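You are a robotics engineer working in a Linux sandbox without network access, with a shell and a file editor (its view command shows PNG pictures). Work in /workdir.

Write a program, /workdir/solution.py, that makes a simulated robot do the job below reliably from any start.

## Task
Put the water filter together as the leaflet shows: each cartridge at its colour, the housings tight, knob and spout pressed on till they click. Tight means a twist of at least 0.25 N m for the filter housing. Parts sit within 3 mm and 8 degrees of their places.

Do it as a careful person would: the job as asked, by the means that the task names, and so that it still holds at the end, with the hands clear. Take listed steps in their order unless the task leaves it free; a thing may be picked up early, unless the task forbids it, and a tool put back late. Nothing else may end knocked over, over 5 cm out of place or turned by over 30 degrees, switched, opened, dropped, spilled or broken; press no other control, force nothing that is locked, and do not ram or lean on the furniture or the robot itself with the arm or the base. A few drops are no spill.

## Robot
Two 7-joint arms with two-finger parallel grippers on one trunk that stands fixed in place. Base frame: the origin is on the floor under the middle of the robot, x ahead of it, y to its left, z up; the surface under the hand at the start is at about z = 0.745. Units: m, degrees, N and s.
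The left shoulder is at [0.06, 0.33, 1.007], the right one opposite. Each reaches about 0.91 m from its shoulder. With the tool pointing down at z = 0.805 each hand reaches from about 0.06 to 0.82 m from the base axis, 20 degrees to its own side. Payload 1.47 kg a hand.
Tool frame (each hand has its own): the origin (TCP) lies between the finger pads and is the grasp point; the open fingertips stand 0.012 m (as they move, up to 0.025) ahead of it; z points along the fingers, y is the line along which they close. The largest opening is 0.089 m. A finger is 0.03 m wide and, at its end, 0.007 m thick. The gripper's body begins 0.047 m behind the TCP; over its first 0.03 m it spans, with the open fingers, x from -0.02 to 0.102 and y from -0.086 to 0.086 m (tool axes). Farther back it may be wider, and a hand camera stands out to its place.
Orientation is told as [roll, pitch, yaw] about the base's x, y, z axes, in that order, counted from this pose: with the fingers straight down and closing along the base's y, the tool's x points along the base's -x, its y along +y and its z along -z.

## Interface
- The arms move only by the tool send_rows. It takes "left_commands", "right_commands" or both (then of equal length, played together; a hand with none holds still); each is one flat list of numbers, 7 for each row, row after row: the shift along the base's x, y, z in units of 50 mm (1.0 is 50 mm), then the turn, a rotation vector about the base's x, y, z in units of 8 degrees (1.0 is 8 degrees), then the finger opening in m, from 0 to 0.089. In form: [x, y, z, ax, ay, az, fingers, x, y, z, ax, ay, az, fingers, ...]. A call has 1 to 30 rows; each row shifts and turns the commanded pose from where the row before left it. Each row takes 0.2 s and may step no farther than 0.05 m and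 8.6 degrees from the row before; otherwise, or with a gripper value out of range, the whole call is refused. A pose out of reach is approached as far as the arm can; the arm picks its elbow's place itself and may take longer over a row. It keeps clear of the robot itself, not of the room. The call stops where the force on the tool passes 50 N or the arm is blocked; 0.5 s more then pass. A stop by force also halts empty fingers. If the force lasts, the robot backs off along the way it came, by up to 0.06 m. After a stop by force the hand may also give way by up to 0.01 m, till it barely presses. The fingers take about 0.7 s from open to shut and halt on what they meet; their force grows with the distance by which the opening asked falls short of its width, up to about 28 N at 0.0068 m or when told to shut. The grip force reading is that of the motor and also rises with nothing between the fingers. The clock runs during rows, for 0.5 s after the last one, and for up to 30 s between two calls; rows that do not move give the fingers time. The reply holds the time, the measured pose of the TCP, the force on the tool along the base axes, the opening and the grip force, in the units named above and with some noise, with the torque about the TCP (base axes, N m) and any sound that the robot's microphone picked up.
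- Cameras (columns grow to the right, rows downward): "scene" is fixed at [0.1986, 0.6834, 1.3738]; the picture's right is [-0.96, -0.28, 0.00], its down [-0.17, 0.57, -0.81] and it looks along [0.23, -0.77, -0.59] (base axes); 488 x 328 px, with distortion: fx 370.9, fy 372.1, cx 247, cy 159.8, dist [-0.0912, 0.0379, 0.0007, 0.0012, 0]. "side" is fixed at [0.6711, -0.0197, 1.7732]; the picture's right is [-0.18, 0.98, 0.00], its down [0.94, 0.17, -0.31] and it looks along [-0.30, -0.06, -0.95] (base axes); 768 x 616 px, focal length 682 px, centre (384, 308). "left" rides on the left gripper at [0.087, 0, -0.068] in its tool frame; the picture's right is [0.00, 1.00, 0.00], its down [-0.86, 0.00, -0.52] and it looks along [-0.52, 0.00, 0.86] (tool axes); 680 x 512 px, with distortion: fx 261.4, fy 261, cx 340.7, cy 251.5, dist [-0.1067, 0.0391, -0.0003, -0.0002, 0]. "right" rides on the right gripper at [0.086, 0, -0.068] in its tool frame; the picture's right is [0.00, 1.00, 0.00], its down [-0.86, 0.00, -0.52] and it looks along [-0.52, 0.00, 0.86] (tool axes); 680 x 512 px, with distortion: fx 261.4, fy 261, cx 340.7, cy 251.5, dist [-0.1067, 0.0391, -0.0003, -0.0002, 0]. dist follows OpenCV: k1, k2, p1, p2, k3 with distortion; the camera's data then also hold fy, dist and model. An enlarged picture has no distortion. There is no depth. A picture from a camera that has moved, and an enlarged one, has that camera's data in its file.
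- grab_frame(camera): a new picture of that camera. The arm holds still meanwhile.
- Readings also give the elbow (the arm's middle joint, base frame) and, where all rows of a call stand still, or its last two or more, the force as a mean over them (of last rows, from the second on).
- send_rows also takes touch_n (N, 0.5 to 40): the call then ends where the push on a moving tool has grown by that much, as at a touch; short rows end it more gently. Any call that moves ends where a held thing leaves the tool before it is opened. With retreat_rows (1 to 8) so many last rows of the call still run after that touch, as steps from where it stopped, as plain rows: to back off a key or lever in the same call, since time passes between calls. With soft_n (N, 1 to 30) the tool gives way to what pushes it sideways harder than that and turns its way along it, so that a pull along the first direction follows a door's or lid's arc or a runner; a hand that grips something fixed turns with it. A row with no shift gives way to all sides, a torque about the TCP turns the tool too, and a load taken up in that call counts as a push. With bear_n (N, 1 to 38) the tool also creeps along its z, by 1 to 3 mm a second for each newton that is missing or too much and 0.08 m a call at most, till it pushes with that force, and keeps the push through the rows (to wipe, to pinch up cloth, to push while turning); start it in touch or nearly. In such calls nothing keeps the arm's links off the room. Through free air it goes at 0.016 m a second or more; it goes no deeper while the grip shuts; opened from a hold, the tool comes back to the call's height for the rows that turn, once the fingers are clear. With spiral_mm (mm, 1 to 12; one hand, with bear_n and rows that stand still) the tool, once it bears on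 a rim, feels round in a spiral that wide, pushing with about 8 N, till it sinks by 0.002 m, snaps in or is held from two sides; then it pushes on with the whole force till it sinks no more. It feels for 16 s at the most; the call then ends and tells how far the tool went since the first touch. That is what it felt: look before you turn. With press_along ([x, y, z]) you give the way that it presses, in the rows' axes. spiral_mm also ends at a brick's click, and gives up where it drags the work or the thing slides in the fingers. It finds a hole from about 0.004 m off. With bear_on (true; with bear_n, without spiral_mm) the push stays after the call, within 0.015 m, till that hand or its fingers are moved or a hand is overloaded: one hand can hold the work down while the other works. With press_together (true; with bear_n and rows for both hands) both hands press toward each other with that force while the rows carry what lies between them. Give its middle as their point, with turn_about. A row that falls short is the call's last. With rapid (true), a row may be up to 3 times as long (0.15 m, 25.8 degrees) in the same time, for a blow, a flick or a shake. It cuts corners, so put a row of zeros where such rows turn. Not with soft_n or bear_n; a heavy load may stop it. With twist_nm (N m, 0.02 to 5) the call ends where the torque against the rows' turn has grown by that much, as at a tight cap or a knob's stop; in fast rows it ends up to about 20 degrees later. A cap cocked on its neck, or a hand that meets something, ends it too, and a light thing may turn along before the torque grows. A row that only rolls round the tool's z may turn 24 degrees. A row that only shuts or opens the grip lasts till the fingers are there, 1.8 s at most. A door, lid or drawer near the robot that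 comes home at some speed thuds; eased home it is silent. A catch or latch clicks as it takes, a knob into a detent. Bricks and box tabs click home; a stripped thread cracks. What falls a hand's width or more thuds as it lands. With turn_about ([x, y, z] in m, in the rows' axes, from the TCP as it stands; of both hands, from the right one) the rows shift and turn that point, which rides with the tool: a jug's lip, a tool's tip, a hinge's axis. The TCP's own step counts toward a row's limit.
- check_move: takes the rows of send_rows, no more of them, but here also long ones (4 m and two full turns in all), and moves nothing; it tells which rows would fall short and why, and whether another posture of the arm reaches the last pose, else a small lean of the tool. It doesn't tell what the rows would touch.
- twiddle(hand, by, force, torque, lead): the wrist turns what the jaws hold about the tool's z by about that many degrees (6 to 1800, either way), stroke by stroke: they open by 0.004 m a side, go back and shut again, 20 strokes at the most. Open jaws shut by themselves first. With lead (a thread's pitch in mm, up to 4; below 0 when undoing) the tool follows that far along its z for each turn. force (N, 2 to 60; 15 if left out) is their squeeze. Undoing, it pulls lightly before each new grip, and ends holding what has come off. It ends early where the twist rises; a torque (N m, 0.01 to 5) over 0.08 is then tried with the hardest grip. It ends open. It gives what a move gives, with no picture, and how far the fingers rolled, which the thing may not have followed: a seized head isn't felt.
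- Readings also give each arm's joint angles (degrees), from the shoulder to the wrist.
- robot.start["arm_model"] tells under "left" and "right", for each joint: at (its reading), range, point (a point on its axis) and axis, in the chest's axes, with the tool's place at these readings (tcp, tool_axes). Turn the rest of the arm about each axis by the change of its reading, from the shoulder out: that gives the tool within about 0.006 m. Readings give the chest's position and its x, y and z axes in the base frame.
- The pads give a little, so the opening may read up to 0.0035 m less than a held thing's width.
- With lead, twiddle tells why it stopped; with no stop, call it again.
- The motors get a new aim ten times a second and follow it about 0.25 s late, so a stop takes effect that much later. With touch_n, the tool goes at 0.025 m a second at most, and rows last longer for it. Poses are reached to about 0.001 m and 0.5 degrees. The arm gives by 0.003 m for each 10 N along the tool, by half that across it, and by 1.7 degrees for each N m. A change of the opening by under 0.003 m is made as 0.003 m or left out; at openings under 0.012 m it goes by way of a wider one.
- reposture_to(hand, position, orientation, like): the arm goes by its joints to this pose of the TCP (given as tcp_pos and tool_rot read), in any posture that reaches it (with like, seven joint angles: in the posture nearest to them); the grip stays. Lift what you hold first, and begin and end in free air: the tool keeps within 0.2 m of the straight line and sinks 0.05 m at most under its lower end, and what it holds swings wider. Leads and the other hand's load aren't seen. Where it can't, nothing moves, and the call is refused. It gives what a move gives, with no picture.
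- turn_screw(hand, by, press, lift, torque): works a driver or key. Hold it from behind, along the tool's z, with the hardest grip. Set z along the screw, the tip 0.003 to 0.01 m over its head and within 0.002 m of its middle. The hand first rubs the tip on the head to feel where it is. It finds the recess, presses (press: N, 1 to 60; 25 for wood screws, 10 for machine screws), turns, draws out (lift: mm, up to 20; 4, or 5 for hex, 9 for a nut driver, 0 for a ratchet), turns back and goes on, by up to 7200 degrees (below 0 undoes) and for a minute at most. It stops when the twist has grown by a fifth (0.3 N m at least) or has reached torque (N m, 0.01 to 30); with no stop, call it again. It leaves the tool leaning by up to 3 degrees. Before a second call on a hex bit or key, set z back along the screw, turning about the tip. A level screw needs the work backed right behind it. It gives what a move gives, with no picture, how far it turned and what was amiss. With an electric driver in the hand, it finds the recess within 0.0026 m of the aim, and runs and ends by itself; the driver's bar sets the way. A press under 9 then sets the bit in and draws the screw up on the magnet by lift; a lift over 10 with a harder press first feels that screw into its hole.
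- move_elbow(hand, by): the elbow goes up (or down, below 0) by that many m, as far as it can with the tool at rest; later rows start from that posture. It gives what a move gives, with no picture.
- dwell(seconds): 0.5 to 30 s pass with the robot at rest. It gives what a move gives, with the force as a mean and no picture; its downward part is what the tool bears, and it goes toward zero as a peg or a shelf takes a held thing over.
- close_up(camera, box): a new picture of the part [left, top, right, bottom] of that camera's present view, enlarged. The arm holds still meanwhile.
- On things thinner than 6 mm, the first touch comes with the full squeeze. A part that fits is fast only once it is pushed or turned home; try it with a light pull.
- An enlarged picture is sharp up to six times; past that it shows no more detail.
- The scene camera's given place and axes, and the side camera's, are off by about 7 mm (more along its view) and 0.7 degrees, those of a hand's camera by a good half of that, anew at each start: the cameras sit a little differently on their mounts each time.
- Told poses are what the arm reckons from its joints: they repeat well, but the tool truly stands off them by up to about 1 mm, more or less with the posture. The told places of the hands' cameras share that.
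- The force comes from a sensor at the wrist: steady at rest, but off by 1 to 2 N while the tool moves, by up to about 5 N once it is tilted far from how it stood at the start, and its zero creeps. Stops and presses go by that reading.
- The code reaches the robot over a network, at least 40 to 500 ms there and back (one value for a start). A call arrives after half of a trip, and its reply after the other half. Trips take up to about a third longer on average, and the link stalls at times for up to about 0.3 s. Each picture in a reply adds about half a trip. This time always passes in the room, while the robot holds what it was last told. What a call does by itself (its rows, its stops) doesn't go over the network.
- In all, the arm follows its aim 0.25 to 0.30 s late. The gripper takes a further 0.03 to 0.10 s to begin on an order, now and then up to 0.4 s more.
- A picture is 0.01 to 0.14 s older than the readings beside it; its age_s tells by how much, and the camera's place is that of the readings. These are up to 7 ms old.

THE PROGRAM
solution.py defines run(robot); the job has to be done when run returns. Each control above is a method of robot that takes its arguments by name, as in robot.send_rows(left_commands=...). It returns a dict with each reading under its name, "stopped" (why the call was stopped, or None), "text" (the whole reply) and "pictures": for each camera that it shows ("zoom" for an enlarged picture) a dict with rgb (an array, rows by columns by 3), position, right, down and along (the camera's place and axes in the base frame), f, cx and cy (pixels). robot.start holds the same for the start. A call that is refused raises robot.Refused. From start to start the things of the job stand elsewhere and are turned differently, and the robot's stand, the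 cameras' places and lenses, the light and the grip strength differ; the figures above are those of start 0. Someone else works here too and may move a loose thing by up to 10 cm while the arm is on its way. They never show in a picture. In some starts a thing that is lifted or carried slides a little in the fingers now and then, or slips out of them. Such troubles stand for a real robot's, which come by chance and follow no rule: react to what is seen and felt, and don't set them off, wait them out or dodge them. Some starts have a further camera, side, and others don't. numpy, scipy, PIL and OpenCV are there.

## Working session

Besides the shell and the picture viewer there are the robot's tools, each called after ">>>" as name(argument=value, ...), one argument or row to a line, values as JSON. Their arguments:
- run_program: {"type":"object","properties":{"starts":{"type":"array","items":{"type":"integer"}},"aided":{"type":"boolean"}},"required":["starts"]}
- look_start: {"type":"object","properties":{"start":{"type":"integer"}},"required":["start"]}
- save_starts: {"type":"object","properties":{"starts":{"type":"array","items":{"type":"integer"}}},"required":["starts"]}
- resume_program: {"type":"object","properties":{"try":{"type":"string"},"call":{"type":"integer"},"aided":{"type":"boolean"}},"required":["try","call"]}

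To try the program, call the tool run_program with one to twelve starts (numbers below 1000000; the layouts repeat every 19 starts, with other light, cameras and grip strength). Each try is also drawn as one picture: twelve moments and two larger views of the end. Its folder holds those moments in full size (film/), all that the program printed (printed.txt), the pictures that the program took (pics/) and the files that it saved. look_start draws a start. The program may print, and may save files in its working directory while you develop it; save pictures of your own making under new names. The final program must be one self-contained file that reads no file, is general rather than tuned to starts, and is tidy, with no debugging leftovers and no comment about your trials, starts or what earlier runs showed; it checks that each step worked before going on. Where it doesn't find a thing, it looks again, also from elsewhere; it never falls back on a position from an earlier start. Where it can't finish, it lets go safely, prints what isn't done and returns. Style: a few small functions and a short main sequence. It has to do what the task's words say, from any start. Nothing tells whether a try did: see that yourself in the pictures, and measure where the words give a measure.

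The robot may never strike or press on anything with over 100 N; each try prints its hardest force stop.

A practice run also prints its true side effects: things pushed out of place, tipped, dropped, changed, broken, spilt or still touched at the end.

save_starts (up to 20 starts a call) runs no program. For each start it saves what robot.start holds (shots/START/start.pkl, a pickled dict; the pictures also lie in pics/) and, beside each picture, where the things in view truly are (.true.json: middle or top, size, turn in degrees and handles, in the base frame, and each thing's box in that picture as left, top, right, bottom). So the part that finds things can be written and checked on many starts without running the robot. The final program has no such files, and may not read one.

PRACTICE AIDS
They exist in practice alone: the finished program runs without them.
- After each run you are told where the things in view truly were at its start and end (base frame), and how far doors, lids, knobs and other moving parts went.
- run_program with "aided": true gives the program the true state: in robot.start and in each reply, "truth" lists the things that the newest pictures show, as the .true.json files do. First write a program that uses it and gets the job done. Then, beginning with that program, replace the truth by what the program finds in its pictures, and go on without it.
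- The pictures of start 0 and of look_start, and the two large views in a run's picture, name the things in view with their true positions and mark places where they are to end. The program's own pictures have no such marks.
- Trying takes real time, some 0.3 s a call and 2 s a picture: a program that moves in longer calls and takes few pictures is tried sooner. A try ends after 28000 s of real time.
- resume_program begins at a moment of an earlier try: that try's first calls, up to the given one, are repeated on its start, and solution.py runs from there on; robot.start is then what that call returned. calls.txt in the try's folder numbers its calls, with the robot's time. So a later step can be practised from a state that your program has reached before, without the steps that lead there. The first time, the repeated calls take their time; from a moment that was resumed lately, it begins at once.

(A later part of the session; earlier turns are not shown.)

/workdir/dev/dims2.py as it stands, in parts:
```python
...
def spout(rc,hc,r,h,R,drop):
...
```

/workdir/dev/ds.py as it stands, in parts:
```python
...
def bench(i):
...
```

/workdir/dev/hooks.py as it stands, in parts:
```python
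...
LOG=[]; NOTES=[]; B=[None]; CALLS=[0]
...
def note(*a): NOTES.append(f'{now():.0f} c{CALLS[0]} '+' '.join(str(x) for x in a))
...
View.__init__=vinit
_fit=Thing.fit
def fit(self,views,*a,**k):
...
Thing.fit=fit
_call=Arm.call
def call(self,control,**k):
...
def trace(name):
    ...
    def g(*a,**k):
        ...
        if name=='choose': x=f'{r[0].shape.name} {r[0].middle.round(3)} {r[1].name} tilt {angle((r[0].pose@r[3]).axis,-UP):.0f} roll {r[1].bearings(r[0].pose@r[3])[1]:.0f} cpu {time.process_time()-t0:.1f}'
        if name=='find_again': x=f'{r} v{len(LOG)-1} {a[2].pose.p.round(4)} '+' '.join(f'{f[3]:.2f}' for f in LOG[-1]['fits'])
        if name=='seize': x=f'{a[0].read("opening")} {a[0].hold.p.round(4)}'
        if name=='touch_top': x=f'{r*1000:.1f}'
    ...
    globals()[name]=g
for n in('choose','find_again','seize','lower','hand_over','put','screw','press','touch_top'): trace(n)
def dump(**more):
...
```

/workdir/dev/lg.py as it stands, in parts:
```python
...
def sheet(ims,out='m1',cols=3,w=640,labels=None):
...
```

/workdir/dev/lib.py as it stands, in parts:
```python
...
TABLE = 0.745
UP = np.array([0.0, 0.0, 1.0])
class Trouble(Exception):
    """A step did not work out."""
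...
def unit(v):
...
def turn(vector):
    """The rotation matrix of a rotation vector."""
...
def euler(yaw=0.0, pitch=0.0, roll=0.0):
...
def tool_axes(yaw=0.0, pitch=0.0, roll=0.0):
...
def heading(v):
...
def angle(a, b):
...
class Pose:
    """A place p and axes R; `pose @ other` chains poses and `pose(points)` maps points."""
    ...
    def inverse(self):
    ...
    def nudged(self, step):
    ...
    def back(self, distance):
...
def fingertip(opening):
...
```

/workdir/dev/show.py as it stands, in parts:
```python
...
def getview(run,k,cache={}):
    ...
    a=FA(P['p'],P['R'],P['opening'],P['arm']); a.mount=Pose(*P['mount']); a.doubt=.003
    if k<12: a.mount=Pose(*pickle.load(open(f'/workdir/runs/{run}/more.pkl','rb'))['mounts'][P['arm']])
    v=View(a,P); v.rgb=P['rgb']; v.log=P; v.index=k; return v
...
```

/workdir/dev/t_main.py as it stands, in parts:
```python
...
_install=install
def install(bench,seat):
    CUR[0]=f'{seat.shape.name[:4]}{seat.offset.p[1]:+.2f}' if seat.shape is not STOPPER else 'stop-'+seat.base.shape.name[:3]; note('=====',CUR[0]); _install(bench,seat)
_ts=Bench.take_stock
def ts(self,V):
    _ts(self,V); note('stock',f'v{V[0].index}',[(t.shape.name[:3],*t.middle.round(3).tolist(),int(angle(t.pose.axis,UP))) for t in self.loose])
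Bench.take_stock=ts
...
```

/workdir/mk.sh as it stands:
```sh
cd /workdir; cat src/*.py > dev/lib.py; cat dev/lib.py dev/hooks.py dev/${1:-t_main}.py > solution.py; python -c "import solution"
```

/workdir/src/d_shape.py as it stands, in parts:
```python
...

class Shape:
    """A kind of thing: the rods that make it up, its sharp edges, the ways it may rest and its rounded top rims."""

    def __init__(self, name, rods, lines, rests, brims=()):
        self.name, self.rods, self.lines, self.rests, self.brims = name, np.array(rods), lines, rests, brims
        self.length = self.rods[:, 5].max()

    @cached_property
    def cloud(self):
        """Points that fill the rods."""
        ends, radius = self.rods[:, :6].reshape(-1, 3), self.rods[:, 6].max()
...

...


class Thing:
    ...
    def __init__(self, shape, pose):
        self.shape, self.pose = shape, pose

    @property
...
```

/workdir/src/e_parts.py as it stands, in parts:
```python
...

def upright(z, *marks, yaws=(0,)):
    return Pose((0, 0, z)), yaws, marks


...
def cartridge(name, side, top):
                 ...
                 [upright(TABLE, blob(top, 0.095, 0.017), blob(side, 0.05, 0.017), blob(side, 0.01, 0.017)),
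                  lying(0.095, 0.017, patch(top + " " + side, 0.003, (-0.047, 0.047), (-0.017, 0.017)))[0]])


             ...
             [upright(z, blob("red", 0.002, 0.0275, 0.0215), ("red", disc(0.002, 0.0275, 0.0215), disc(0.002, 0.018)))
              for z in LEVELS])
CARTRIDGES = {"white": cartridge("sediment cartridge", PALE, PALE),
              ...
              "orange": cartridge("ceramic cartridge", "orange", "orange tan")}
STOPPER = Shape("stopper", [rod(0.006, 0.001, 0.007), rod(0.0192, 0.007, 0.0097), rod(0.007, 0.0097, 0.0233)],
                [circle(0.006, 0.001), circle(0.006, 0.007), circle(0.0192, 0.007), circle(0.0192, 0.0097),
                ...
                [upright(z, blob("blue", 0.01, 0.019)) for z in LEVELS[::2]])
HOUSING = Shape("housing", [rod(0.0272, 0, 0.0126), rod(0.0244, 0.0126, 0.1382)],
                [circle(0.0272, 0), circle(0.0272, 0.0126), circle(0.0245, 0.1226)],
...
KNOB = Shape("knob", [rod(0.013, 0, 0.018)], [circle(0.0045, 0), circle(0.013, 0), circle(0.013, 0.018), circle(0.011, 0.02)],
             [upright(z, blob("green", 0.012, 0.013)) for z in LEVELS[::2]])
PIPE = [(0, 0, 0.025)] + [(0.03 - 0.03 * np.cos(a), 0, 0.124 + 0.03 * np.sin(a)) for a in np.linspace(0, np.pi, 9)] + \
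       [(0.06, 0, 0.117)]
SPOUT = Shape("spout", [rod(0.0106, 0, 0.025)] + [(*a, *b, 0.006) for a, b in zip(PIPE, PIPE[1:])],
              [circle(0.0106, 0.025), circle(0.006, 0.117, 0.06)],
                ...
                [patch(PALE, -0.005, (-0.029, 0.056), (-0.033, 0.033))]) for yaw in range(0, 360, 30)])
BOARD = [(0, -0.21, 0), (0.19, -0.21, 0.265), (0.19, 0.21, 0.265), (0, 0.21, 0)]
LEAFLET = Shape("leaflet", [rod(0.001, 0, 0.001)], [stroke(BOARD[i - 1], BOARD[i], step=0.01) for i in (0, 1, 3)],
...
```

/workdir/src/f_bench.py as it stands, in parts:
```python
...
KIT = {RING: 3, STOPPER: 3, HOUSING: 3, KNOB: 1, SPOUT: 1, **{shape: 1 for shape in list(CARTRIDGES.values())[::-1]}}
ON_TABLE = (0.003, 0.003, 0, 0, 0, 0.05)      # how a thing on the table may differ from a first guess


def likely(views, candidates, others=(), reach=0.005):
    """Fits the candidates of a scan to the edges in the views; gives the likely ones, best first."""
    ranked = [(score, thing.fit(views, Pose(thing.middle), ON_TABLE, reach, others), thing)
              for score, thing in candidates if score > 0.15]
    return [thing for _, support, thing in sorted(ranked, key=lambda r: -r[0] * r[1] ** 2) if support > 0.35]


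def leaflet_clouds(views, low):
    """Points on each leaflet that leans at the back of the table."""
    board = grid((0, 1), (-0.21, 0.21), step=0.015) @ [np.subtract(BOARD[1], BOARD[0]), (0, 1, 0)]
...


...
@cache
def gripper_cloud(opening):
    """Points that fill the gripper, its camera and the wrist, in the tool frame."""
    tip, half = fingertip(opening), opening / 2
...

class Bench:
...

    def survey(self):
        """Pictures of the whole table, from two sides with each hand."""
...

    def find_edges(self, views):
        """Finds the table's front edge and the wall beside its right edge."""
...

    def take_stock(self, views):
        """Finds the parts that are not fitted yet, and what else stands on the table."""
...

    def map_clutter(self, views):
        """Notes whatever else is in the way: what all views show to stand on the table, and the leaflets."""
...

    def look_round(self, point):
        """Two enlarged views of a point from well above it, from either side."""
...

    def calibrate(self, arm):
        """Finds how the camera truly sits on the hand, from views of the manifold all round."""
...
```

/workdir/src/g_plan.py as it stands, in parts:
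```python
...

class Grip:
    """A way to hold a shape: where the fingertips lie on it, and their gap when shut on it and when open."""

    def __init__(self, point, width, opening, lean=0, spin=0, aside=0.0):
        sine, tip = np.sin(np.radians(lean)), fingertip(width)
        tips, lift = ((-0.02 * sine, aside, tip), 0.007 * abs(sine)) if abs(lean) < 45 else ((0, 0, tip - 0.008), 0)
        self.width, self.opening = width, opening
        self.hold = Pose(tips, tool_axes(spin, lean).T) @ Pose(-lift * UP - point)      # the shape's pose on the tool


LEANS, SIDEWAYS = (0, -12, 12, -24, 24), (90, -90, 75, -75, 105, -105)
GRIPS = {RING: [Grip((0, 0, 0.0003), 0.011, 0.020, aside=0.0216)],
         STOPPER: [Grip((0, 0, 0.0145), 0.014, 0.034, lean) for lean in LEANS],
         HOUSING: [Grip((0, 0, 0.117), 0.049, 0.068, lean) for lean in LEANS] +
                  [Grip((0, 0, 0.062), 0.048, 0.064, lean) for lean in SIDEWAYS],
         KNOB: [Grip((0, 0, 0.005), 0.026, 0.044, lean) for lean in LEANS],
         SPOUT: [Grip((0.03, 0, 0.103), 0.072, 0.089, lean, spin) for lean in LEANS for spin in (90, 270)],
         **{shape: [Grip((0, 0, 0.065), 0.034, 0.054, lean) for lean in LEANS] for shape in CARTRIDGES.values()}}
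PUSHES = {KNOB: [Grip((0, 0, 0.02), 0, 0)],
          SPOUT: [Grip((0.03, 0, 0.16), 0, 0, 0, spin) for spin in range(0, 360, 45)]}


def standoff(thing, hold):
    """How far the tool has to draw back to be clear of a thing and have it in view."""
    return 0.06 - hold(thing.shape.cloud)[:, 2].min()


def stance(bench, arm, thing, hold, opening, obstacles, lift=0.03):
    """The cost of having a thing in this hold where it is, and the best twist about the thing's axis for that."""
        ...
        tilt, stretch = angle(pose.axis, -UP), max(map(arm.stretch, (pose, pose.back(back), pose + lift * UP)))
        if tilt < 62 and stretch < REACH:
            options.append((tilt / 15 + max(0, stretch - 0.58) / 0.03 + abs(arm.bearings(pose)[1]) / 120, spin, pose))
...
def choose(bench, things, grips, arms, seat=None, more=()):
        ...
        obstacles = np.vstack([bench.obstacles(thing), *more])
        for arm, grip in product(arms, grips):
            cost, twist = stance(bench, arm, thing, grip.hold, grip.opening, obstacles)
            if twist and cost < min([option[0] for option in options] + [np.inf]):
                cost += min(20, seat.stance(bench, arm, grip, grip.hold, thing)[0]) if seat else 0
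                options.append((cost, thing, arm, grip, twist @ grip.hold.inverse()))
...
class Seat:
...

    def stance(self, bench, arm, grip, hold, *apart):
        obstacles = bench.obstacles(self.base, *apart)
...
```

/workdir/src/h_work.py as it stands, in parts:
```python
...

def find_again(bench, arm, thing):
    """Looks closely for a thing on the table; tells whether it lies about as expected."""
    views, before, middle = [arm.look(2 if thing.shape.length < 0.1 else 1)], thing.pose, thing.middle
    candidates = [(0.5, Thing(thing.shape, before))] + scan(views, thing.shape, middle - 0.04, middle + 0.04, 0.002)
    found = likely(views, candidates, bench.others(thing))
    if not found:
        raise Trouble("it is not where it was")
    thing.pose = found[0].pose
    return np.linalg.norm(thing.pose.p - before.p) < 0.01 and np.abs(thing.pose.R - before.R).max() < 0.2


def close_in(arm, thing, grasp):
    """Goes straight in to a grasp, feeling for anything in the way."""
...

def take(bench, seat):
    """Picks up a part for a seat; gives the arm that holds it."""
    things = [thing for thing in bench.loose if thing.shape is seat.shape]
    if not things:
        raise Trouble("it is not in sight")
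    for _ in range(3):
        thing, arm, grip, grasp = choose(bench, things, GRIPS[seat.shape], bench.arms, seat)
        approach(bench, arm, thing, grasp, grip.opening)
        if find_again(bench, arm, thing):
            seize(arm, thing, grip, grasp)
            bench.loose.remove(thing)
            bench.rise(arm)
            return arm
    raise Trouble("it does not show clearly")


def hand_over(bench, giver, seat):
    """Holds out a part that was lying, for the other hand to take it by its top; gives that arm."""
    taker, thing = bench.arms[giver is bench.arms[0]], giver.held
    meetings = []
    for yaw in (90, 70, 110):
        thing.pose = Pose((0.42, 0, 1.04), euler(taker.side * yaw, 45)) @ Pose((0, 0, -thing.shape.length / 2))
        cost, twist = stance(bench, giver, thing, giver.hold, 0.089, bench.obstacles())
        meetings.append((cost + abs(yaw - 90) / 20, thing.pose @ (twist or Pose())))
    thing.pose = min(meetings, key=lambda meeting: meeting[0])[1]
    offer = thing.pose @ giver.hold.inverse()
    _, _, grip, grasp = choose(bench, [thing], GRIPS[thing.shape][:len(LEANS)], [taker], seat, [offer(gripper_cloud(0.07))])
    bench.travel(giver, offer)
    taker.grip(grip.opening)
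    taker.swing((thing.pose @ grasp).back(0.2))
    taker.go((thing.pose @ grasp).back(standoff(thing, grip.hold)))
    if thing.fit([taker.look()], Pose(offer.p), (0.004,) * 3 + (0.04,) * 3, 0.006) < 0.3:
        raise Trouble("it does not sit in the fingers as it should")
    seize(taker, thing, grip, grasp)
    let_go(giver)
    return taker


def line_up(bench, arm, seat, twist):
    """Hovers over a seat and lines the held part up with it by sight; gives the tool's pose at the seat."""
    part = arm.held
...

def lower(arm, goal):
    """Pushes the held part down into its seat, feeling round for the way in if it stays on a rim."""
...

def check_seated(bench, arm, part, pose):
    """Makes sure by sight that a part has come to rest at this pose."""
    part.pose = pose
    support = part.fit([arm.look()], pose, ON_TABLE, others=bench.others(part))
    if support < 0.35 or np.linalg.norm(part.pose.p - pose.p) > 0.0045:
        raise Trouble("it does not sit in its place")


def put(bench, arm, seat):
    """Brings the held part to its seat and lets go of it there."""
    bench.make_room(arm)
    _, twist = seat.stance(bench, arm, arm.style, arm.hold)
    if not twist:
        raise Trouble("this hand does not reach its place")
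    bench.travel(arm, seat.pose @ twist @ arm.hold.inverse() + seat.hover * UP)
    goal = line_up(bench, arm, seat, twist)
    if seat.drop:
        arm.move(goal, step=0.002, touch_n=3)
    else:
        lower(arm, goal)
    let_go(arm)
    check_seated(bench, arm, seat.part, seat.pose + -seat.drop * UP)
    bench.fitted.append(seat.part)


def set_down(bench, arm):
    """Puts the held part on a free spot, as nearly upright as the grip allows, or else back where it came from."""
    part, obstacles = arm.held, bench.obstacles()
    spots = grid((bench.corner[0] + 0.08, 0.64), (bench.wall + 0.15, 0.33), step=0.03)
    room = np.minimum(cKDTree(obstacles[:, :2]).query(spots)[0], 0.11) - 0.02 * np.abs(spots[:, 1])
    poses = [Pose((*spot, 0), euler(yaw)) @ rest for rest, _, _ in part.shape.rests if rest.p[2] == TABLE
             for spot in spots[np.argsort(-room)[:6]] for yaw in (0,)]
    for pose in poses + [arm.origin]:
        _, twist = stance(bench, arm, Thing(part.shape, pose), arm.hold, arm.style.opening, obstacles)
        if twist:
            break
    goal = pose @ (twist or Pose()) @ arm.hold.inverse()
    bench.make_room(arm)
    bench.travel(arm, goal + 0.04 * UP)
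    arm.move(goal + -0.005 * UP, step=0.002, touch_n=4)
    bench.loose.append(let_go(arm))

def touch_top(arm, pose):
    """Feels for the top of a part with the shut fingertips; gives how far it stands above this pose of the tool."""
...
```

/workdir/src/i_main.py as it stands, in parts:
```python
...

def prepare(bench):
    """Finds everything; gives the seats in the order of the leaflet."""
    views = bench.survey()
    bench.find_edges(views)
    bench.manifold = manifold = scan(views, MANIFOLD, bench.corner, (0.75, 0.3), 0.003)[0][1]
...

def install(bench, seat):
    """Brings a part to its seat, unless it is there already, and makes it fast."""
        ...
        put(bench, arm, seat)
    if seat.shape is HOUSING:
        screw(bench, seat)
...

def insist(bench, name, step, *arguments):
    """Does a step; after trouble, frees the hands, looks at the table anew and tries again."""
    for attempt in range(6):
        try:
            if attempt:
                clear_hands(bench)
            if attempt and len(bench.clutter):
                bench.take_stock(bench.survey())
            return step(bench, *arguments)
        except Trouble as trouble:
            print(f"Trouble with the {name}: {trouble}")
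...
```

View /workdir/view/m1.png

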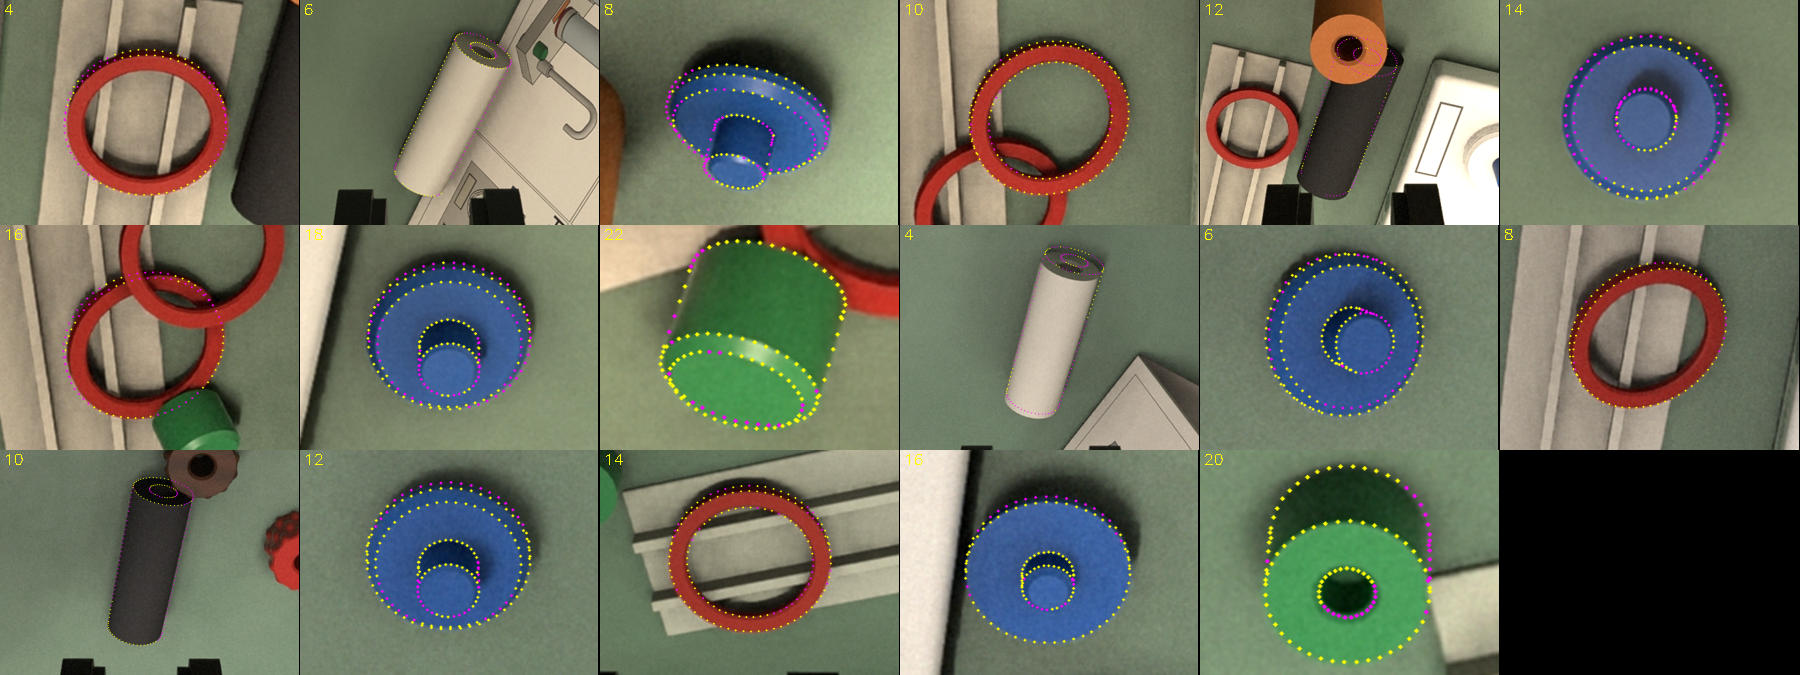

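```bash
cd /workdir && python - <<'E'
p='src/e_parts.py'; s=open(p).read()
s=s.replace('patch(top + " " + side, 0.003,','patch(top, 0.003,')
s=s.replace('''def upright(z,''','''def trail(colours, line, radius):
    points = grid(*np.c_[line.min(0) - 3 * radius, line.max(0) + 3 * radius][:2], (0, 0), step=0.002)
    gap = cKDTree(line).query(points)[0]
    return colours, points[gap < radius], points[(radius < gap) & (gap < 2.5 * radius)]


def upright(z,''')
old=s[s.index('SPOUT = Shape('):s.index('BOARD = [')]
new='''FLAT = [Pose((0, 0, 0), euler(roll=roll)) @ Pose((-0.02, 0, -0.077)) for roll in (90, -90)]
SPOUT = Shape("spout", [rod(0.0106, 0, 0.025)] + [(*a, *b, 0.006) for a, b in zip(PIPE, PIPE[1:])],
              [circle(0.0106, 0), circle(0.0106, 0.025), circle(0.006, 0.117, 0.06)],
              [(Pose((0, 0, TABLE + 0.010), euler(pitch=2)), range(yaw, yaw + 30, 3),
                [patch(PALE, -0.005, (-0.029, 0.056), (-0.033, 0.033))]) for yaw in range(0, 360, 30)] +
              [(pose + (TABLE + 0.009) * UP, range(0, 360, 4), [trail(PALE + " black", pose(stroke((0, 0, 0), *PIPE)), 0.006)])
               for pose in FLAT])
'''
s=s.replace(old,new)
open(p,'w').write(s)
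E
sh mk.sh; cd dev; cat > t_ex5.py <<'E'
from show import *
import time
ims=[]
for run,k0,c in(('026_start39',0,(0.726,-0.131)),('026_start56',0,(.632,-.113)),('028_start2',82,(.724,-.08))):
    V=[getview(run,k) for k in range(k0,k0+4)]; xs=np.arange(c[0]-.12,c[0]+.12,.002); ys=np.arange(c[1]-.16,c[1]+.16,.002)
    for col in('white grey black','table green','glass blue'): ims.append(plane(V,col,xs,ys,TABLE+.009)[::-1,::-1])
    t0=time.time(); F=scan(V,SPOUT,(.3,-.42),(.88,.55),.003,4); print(run,time.time()-t0,[(round(float(s),2),*t.middle.round(3).tolist(),int(angle(t.pose.axis,UP))) for s,t in F if angle(t.pose.axis,UP)>45][:6])
    ims.append(V[1].rgb)
sheet(ims,cols=4,w=420)
E
python t_ex5.py
```

```text
026_start39 2.216219186782837 [(0.38, 0.746, -0.109, 0.754, 89), (0.33, 0.74, -0.103, 0.754, 89), (0.29, 0.403, 0.105, 0.754, 89), (0.28, 0.733, -0.095, 0.754, 89), (0.28, 0.826, 0.198, 0.754, 89), (0.27, 0.751, -0.116, 0.754, 89)]
026_start56 2.157413959503174 [(0.35, 0.427, 0.036, 0.754, 89), (0.35, 0.482, 0.033, 0.754, 89), (0.28, 0.456, 0.067, 0.754, 89), (0.26, 0.433, 0.126, 0.754, 89), (0.26, 0.476, -0.045, 0.754, 89), (0.25, 0.424, -0.042, 0.754, 89)]
028_start2 2.1831674575805664 [(0.49, 0.702, -0.094, 0.754, 89), (0.31, 0.699, -0.092, 0.754, 89), (0.3, 0.747, -0.056, 0.754, 89), (0.28, 0.693, -0.085, 0.754, 89), (0.26, 0.782, -0.063, 0.754, 89), (0.25, 0.718, -0.069, 0.754, 89)]
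```

View /workdir/view/m1.png

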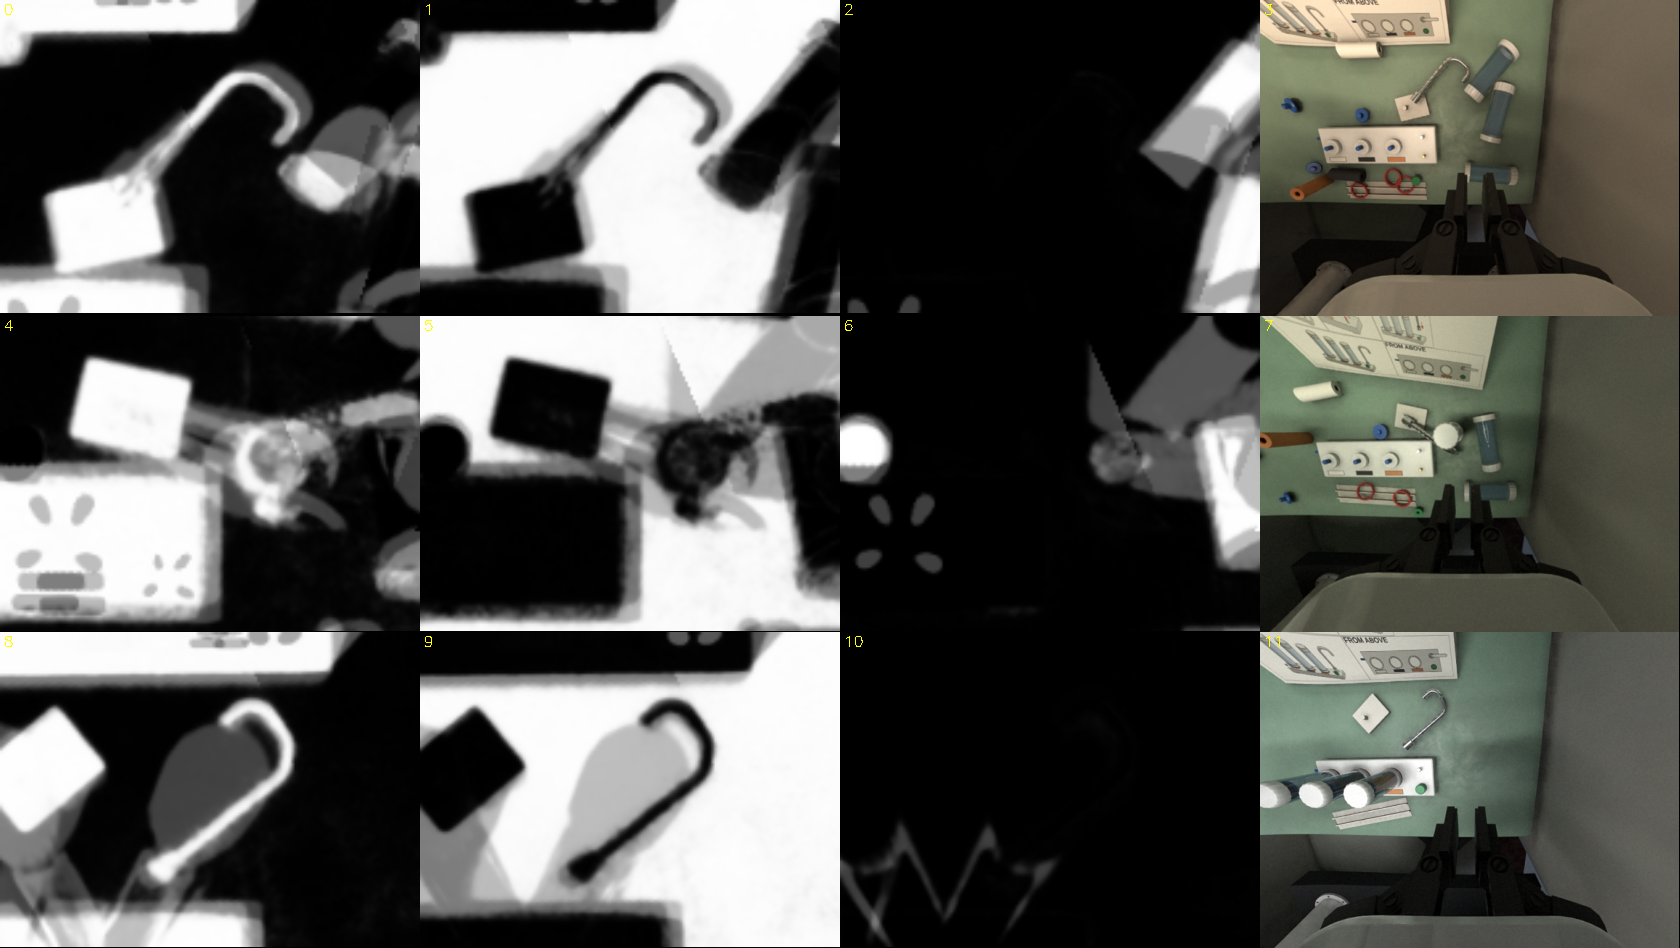

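```bash
cd /workdir && cp -r src dev/src_028 && python - <<'E'
def sub(p,old,new):
    s=open(p).read(); assert s.count(old)==1,(p,old,s.count(old)); open(p,'w').write(s.replace(old,new))
def between(p,a,b,new):
    s=open(p).read(); i=s.index(a); j=s.index(b,i) if b else len(s); open(p,'w').write(s[:i]+new+s[j:])

p='src/d_shape.py'
between(p,'class Shape:','    @cached_property','''class Shape:
    """A kind of thing: its rods, sharp edges and rounded top rims, the ways it rests and its tilts after a fall."""

    def __init__(self, name, rods, lines, rests, tilts=(), brims=()):
        self.name, self.rods, self.lines, self.rests, self.brims = name, np.array(rods), lines, rests, brims
        self.length = self.rods[:, 5].max()
        self.tumbles = [Pose(R=euler(yaw, tilt)) @ Pose((0, 0, -self.length / 2))
                        for tilt in tilts for yaw in range(0, 360, 30 if tilt % 180 else 360)]

''')
sub(p,'''        self.shape, self.pose = shape, pose
''','''        self.shape, self.pose, self.support = shape, pose, 0.9      # the support that a good view should give
''')
s=open(p).read().rstrip('\n')
s+='''

    def search(self, views, frame, spread, others=(), starts=()):
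        """Fits from several starting poses and then, while the fit is poor, from jogs of the best one."""
        arm, mount = views[0].arm, views[0].arm.mount

        def attempt(pose):
            self.pose = pose
            support = self.fit(views, frame, spread, 0.004, others)
            arm.mount = mount
            return support, self.pose

        best, pose = max(map(attempt, (self.pose, *starts)), key=lambda result: result[0])
        for jog in np.random.default_rng(0).normal(size=(40, 6)) * spread[:6]:
            if best < 0.7 and (result := attempt(frame.nudged(jog) @ frame.inverse() @ pose))[0] > best + 0.06:
                best, pose = result
        self.pose = pose
        return best


'''
open(p,'w').write(s)

p='src/e_parts.py'
sub(p,'''              for z in LEVELS])''','''              for z in LEVELS], tilts=(0, 12, 24))''')
between(p,'STOPPER = Shape(','HOUSING = Shape(','''STOPPER = Shape("stopper", [rod(0.006, 0, 0.007), rod(0.0192, 0.007, 0.0097), rod(0.007, 0.0097, 0.0233)],
                [circle(0.006, 0.0005), circle(0.006, 0.007), circle(0.0192, 0.007), circle(0.0192, 0.0097),
                 circle(0.017, 0.0123), circle(0.007, 0.0123), circle(0.007, 0.0233)],
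                [upright(z, blob("blue", 0.01, 0.019)) for z in LEVELS[::2]], tilts=(0, 29, 135, 180))
''')
sub(p,'''0.013)) for z in LEVELS[::2]])''','''0.013)) for z in LEVELS[::2]], tilts=(0, 45, 90, 135, 180))''')

p='src/f_bench.py'
between(p,'ON_TABLE =','def leaflet_clouds','''ON_TABLE = (0.003, 0.003, 0, 0, 0, 0.05)                  # how a thing on the table may differ from a first guess
FREE = (0.004, 0.004, 0.004, 0.1, 0.1, 0.1, 0.001)        # the same for one that may have fallen


def likely(views, candidates):
    """Fits the candidates of a scan to the edges in the views; gives them as (support, thing), best first."""
    ranked = [(score, thing.fit(views, Pose(thing.middle), ON_TABLE, 0.005), thing)
              for score, thing in candidates if score > 0.15]
    return [(support, thing) for _, support, thing in sorted(ranked, key=lambda r: -r[0] * r[1] ** 2)]


''')
sub(p,'''@cache
def gripper_cloud''','''def repeats(thing, others):
    """Whether one of the others is the same thing."""
    return any(other.shape is thing.shape and np.linalg.norm(other.middle - thing.middle) < 0.02 for other in others)


@cache
def gripper_cloud''')
between(p,'    def survey(self)','    def find_edges','''    def survey(self, attempt):
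        """Pictures of the whole table, from three places with each hand; other places at each attempt."""
        views, shift = [], 0.01 * attempt * euler(150 * attempt)[0]
        for arm in self.arms:
            self.rise(arm)
            arm.grip(0.012)
        for x, y, apart, z, yaw, pitch in ((0.60, 0, 0.20, 1.09, 180, 15), (0.54, 0.24, 0.28, 1.09, 180, 15),
                                           (0.40, 0, 0.17, 1.11, 20, 0)):
            for arm in sorted(self.arms, key=lambda arm: arm.side * (arm.pose.p[1] - y)):
                arm.swing(Pose((x, y + arm.side * apart, z), tool_axes(arm.side * yaw, pitch)) + shift)
                arm.go(arm.pose)
            views += [arm.look(1) for arm in self.arms]
        return views

''')
between(p,'    def take_stock(','    def map_clutter','''    def missing(self, shape):
        return KIT[shape] - sum(thing.shape is shape for thing in self.others())

    def take_stock(self, views, wanted=None):
        """Finds the parts that are not fitted yet and what else is there; looks closely at the wanted kind and the spout."""
        self.find_edges(views)
        doubtful, visited, self.loose = [thing for thing in self.loose if thing.shape in (wanted, SPOUT)], [], []
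        for shape in filter(self.missing, KIT):
            for support, thing in likely(views, scan(views, shape, self.corner, (0.88, 0.55), 0.003, KIT[shape] + 3)):
                if shape in (wanted, SPOUT):
                    doubtful.append(thing)
                elif self.missing(shape) and support > 0.35 and not any(overlap(thing, t) for t in self.loose + self.fitted):
                    self.loose.append(thing)
        for thing in doubtful:
            if self.missing(thing.shape) and len(visited) < 8 and not repeats(thing, self.others() + visited):
                visited.append(Thing(thing.shape, thing.pose))
                if self.examine(thing) and not repeats(thing, self.others()):
                    self.loose.append(thing)
        self.map_clutter(views)

''')
between(p,'    def look_round(','    def calibrate','''    def look_round(self, point, zoom):
        """Two enlarged views of a point from well above it, from either side."""
        arm, views = self.arms[int(point[1] < 0)], []
        self.make_room(arm)
        for yaw in (55, -55):
            R = tool_axes(heading(point - arm.shoulder) + yaw)
            pose = self.way_up(arm, Pose(point + 0.13 * R[:, 0], R))[-1]
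            camera = pose @ arm.mount
            self.travel(arm, Pose(pose.p, turn(np.cross(camera.axis, unit(point - camera.p))) @ R))
            arm.go(arm.pose)
            views.append(arm.look(zoom))
        return views

    def examine(self, thing):
        """Finds from close views how a part truly lies, upright or not; tells whether it is there."""
        shape, middle = thing.shape, thing.middle
        views = self.look_round(middle, 4 if shape.length < 0.05 else 2.5)
        found = [seen for _, seen in scan(views, shape, middle - 0.03, middle + 0.03, 0.002)]
        starts = [seen.pose for seen in found] + [tumble + found[0].middle for tumble in shape.tumbles]
        thing.support = thing.search(views, Pose(found[0].middle), FREE, self.others(), starts)
        gap = min(thing.pose(np.vstack(shape.lines))[:, 2].min() - LEVELS, key=abs)
        if -0.008 < gap < 0.003:
            thing.pose += -gap * UP
        return thing.support > 0.45

''')

p='src/g_plan.py'
between(p,'class Grip:','PUSHES =','''class Grip:
    """A way to hold a shape: a point on it, at or `depth` behind the fingertips, and their gap when shut and when open."""

    def __init__(self, point, width, opening, lean=0, spin=0, aside=0.0, depth=0.0):
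        way = np.sign(np.cos(np.radians(lean)))
        slant = 0 if depth else way * np.sin(np.radians(lean))
        tips = Pose((-0.02 * slant, aside, fingertip(width) - depth), tool_axes(spin, lean).T)
        self.width, self.opening, self.from_top = width, opening, abs(lean) < 45
        self.hold = tips @ Pose(-0.007 * way * abs(slant) * UP - point)      # the shape's pose on the tool


LEANS, SIDEWAYS = (0, -12, 12, -24, 24), (90, -90, 75, -75, 105, -105)
GRIPS = {RING: [Grip((0, 0, 0.0003), 0.011, 0.020, aside=0.0216)],
         STOPPER: [Grip((0, 0, 0.0145), 0.014, 0.034, lean) for lean in LEANS] +
                  [Grip((0, 0, 0.006), 0.012, 0.030, lean) for lean in (180, 168, -168)] +
                  [Grip((0, 0, 0.008), 0.038, 0.054, lean, depth=0.005) for lean in (155, -155, 130, -130, 105, -105)],
         HOUSING: [Grip((0, 0, 0.117), 0.049, 0.068, lean) for lean in LEANS] +
                  [Grip((0, 0, 0.062), 0.048, 0.064, lean, depth=0.008) for lean in SIDEWAYS],
         KNOB: [Grip((0, 0, z), 0.026, 0.044, lean) for z in (0.005, 0.011) for lean in LEANS] +
               [Grip((0, 0, 0.007), 0.026, 0.044, 180 + lean) for lean in LEANS] +
               [Grip((0, 0, -0.008), 0.026, 0.044, lean, depth=0.006) for lean in (90, -90)],
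         SPOUT: [Grip((0.03, 0, 0.103), 0.072, 0.089, lean, spin) for lean in LEANS for spin in (90, 270)] +
                [Grip((0, 0, z), width, 0.040, lean, spin, depth=0.005) for z, width in ((0.055, 0.012), (0.0125, 0.021))
                 for lean in (90, -90) for spin in (90, 270)],
         **{shape: [Grip((0, 0, 0.065), 0.034, 0.054, lean) for lean in LEANS] +
                   [Grip((0, 0, 0.037), 0.034, 0.054, lean, depth=0.008) for lean in SIDEWAYS]
            for shape in CARTRIDGES.values()}}
''')
sub(p,'if tilt < 62 and stretch','if tilt < (62 if pose.p[2] < 1 else 100) and stretch')
sub(p,'''        for arm, grip in product(arms, grips):
            cost, twist = stance(bench, arm, thing, grip.hold, grip.opening, obstacles)
''','''        for arm, grip in product(arms, grips):
            cost, twist = stance(bench, arm, thing, grip.hold, grip.opening, obstacles)
            cost += 0.2 * grips.index(grip)
''')
sub(p,'''    def stance(self, bench, arm, grip''','''    def holds(self, thing):
        """Whether this thing rests in the seat."""
        return thing.shape is self.shape and np.abs(thing.pose.axis - self.pose.axis).max() < 0.12 and \\
            np.linalg.norm(thing.pose.p - self.pose.p + self.drop * UP) < 0.0045

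    def stance(self, bench, arm, grip''')

p='src/h_work.py'
between(p,'def find_again','def close_in','''def find_again(bench, arm, thing):
    """Makes sure from close by that a thing lies as expected, and corrects its pose."""
    view, before = arm.look(2 if thing.shape.length < 0.1 else 1), thing.pose
    support = thing.search([view], Pose(thing.middle), ON_TABLE, bench.others(thing))
    if support < 0.6 * thing.support or np.linalg.norm(thing.pose.p - before.p) > 0.015:
        thing.pose = before
        raise Trouble("it is not where it was")


''')
between(p,'def take(','def lower(','''def take(bench, seat):
    """Picks up a part for a seat; gives the arm that holds it."""
    things = [thing for thing in bench.loose if thing.shape is seat.shape]
    if not things:
        raise Trouble("it is not in sight")
    thing, arm, grip, grasp = choose(bench, things, GRIPS[seat.shape], bench.arms, seat)
    approach(bench, arm, thing, grasp, grip.opening)
    find_again(bench, arm, thing)
    seize(arm, thing, grip, grasp)
    bench.loose.remove(thing)
    bench.rise(arm)
    return arm


def meeting(bench, giver, taker):
    """Where to hold a part out so that both hands lean alike."""
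    shape, options = giver.held.shape, []
    pitch = angle(giver.hold.axis, -UP) / 2
    for yaw, spin in product((90, 70, 110), range(0, 360, 90) if shape is SPOUT else (0,)):
        axes = euler(taker.side * yaw, pitch) @ euler(spin)
        thing = Thing(shape, Pose((0.42, 0.09 - 0.04 * taker.side, 1.07), axes) @ Pose((0, 0, -shape.length / 2)))
        cost, twist = stance(bench, giver, thing, giver.hold, giver.style.opening, bench.obstacles())
        options.append((cost + abs(yaw - 90) / 20, thing.pose @ (twist or Pose())))
    return min(options, key=lambda option: option[0])[1]


def hand_over(bench, giver, seat):
    """Holds out a part that was not upright, for the other hand to take it by its top; gives that arm."""
    taker, thing = bench.arms[giver is bench.arms[0]], giver.held
    thing.pose = meeting(bench, giver, taker)
    offer = thing.pose @ giver.hold.inverse()
    hand = [offer(gripper_cloud(opening)) for opening in (giver.style.width, giver.style.opening)]
    _, _, grip, grasp = choose(bench, [thing], [grip for grip in GRIPS[thing.shape] if grip.from_top], [taker], seat, hand)
    bench.travel(giver, offer)
    taker.grip(grip.opening)
    taker.swing((thing.pose @ grasp).back(0.18))
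    taker.go((thing.pose @ grasp).back(standoff(thing, grip.hold)))
    if thing.search([taker.look()], Pose(offer.p), (0.003,) * 3 + (0.04,) * 3) < 0.3:
        raise Trouble("it does not sit in the fingers as it should")
    seize(taker, thing, grip, grasp)
    let_go(giver)
    return taker


def line_up(bench, arm, seat, twist):
    """Hovers over a seat and lines the held part up with it by sight; gives the tool's pose at the seat."""
    part = arm.held
    for _ in range(4):
        view, part.pose, base = arm.look(), arm.pose @ arm.hold, Thing(seat.base.shape, seat.base.pose)
        if part.search([view], arm.pose, IN_HAND) < 0.45:
            raise Trouble("it does not sit in the fingers as it should")
        if base.fit([view], Pose(seat.pose.p), LEVEL, others=bench.others(seat.base) + [part]) < 0.4:
            if base.shape is not MANIFOLD:
                raise Trouble(f"the {base.shape.name} does not show clearly")
            base = seat.base      # it is fixed, and only hidden by the part
        arm.hold = arm.pose.inverse() @ part.pose
        goal = base.pose @ seat.offset @ twist @ arm.hold.inverse()
        arm.settle(goal + seat.hover * UP)
        if np.linalg.norm(arm.pose.p - view.tool.p) < 0.0015:
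            break
    return goal


''')
between(p,'def check_seated','def touch_top','''def check_seated(bench, arm, part, pose):
    """Makes sure by sight that a part has come to rest at this pose."""
    part.pose = pose
    support = part.search([arm.look()], pose, ON_TABLE, bench.others(part))
    if support < 0.4 or np.linalg.norm(part.pose.p - pose.p) > 0.0045:
        part.pose = pose
        raise Trouble("it does not sit in its place")


def put(bench, arm, seat):
    """Brings the held part to its seat and lets go of it there."""
    bench.make_room(arm)
    _, twist = seat.stance(bench, arm, arm.style, arm.hold)
    if not twist:
        raise Trouble("this hand does not reach its place")
    bench.travel(arm, seat.pose @ twist @ arm.hold.inverse() + seat.hover * UP)
    goal = line_up(bench, arm, seat, twist)
    if seat.drop:
        arm.move(goal, step=0.002, touch_n=3)
    else:
        lower(arm, goal)
    bench.loose.append(arm.held)
    check_seated(bench, arm, let_go(arm), seat.pose + -seat.drop * UP)


def set_down(bench, arm):
    """Stands the held part on a free spot if it can stand and the grip allows, or else puts it back."""
    part, obstacles = arm.held, bench.obstacles()
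    spots = grid((bench.corner[0] + 0.08, 0.64), (bench.wall + 0.15, 0.33), step=0.03)
    room = np.minimum(cKDTree(obstacles[:, :2]).query(spots)[0], 0.11) - 0.02 * np.abs(spots[:, 1])
    poses = [Pose((*spot, TABLE)) for spot in spots[np.argsort(-room)[:6]] if part.shape is not SPOUT]
    for pose in poses + [arm.origin]:
        _, twist = stance(bench, arm, Thing(part.shape, pose), arm.hold, arm.style.opening, obstacles)
        if twist:
            break
    goal = pose @ (twist or Pose()) @ arm.hold.inverse()
    bench.make_room(arm)
    bench.travel(arm, goal + 0.04 * UP)
    with suppress(Trouble):
        lower(arm, goal)
    bench.loose.append(let_go(arm))


''')

p='src/i_main.py'
sub(p,'def prepare(bench):','def prepare(bench, attempt):')
sub(p,'views = bench.survey()\n','views = bench.survey(attempt)\n')
between(p,'def install','    if seat.shape is HOUSING','''def install(bench, attempt, seat):
    """Brings a part to its seat, unless one is there already, and makes it fast."""
    if attempt:
        bench.take_stock(bench.survey(attempt), seat.shape)
    if seat.part not in bench.fitted:
        if not any(map(seat.holds, bench.loose)):
            arm = take(bench, seat)
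            put(bench, arm if arm.style.from_top else hand_over(bench, arm, seat), seat)
        placed = min(bench.loose, key=lambda thing: not seat.holds(thing))
        seat.part.pose = placed.pose
        bench.loose.remove(placed)
        bench.fitted.append(seat.part)
''')
between(p,'def insist','        except Trouble','''def insist(bench, name, step, *arguments):
    """Does a step; after trouble, frees the hands and tries again."""
    for attempt in range(7):
        try:
            if attempt:
                clear_hands(bench)
            return step(bench, attempt, *arguments)
''')

p='dev/hooks.py'
sub(p,'''def install(bench,seat):''','''def install(bench,attempt,seat):''')
sub(p,'_install(bench,seat)','_install(bench,attempt,seat)')
sub(p,'''def ts(self,V):
    _ts(self,V);''','''def ts(self,V,*a):
    _ts(self,V,*a);''')
between(p,'_fit=Thing.fit','_call=Arm.call','''def logged(f):
    def fit(self,views,*a,**k):
        import sys; who=sys._getframe(1).f_code.co_name
        p0=self.pose; t0=time.process_time(); s=f(self,views,*a,**k)
        if who not in('<listcomp>','likely','attempt','leaflet_clouds') and len(views)<3:
            for v in views: LOG[v.index]['fits'].append((self.shape.name,(p0.p,p0.R),(self.pose.p,self.pose.R),s))
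            note('  fit',who,f'v{views[0].index}',self.shape.name[:9],f'{s:.2f}','d',((self.pose.p-p0.p)*1000).round(1),'r',Rotation.from_matrix(self.pose.R@p0.R.T).as_rotvec(degrees=True).round(1),'at',self.pose.p.round(4),f'tilt {angle(self.pose.axis,UP):.0f}')
        return s
    return fit
Thing.fit=logged(Thing.fit); Thing.search=logged(Thing.search)
''')
s=open(p).read()
s=s.replace("""        if name=='find_again': x=f'{r} v{len(LOG)-1} {a[2].pose.p.round(4)} '+' '.join(f'{f[3]:.2f}' for f in LOG[-1]['fits'])\n""","").replace("'find_again',","")
open(p,'w').write(s)
E
sed -i 's/if k<12:/if k<14:/' dev/show.py; sh mk.sh
```

```text
Traceback (most recent call last):
  File "<stdin>", line 326, in <module>
  File "<stdin>", line 2, in sub
AssertionError: ('dev/hooks.py', 'def install(bench,seat):', 0)
```

```bash
cd /workdir && cat > dev/ed.py <<'E'
def sub(p,old,new):
    s=open(p).read(); assert s.count(old)==1,(p,old,s.count(old)); open(p,'w').write(s.replace(old,new))
def between(p,a,b,new):
    s=open(p).read(); i=s.index(a); j=s.index(b,i) if b else len(s); open(p,'w').write(s[:i]+new+s[j:])
E
grep -n "def install" -A2 dev/hooks.py dev/t_main.py | cut -c1-120; wc -l dev/hooks.py dev/t_main.py; tail -32 src/i_main.py | head -16
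```

```text
dev/t_main.py:10:def install(bench,seat):
dev/t_main.py-11-    CUR[0]=f'{seat.shape.name[:4]}{seat.offset.p[1]:+.2f}' if seat.shape is not STOPPER else 'stop-'+se
dev/t_main.py-12-_ts=Bench.take_stock
  46 dev/hooks.py
  19 dev/t_main.py
  65 total
        if arm.held and arm.grip(0) > arm.style.width / 2:
            set_down(bench, arm)
        arm.held = None
        if arm.pose.axis[2] > -0.85:
            arm.go(arm.pose.back(0.08))
        bench.rise(arm)


def insist(bench, name, step, *arguments):
    """Does a step; after trouble, frees the hands and tries again."""
    for attempt in range(7):
        try:
            if attempt:
                clear_hands(bench)
            return step(bench, attempt, *arguments)
        except Trouble as trouble:
```

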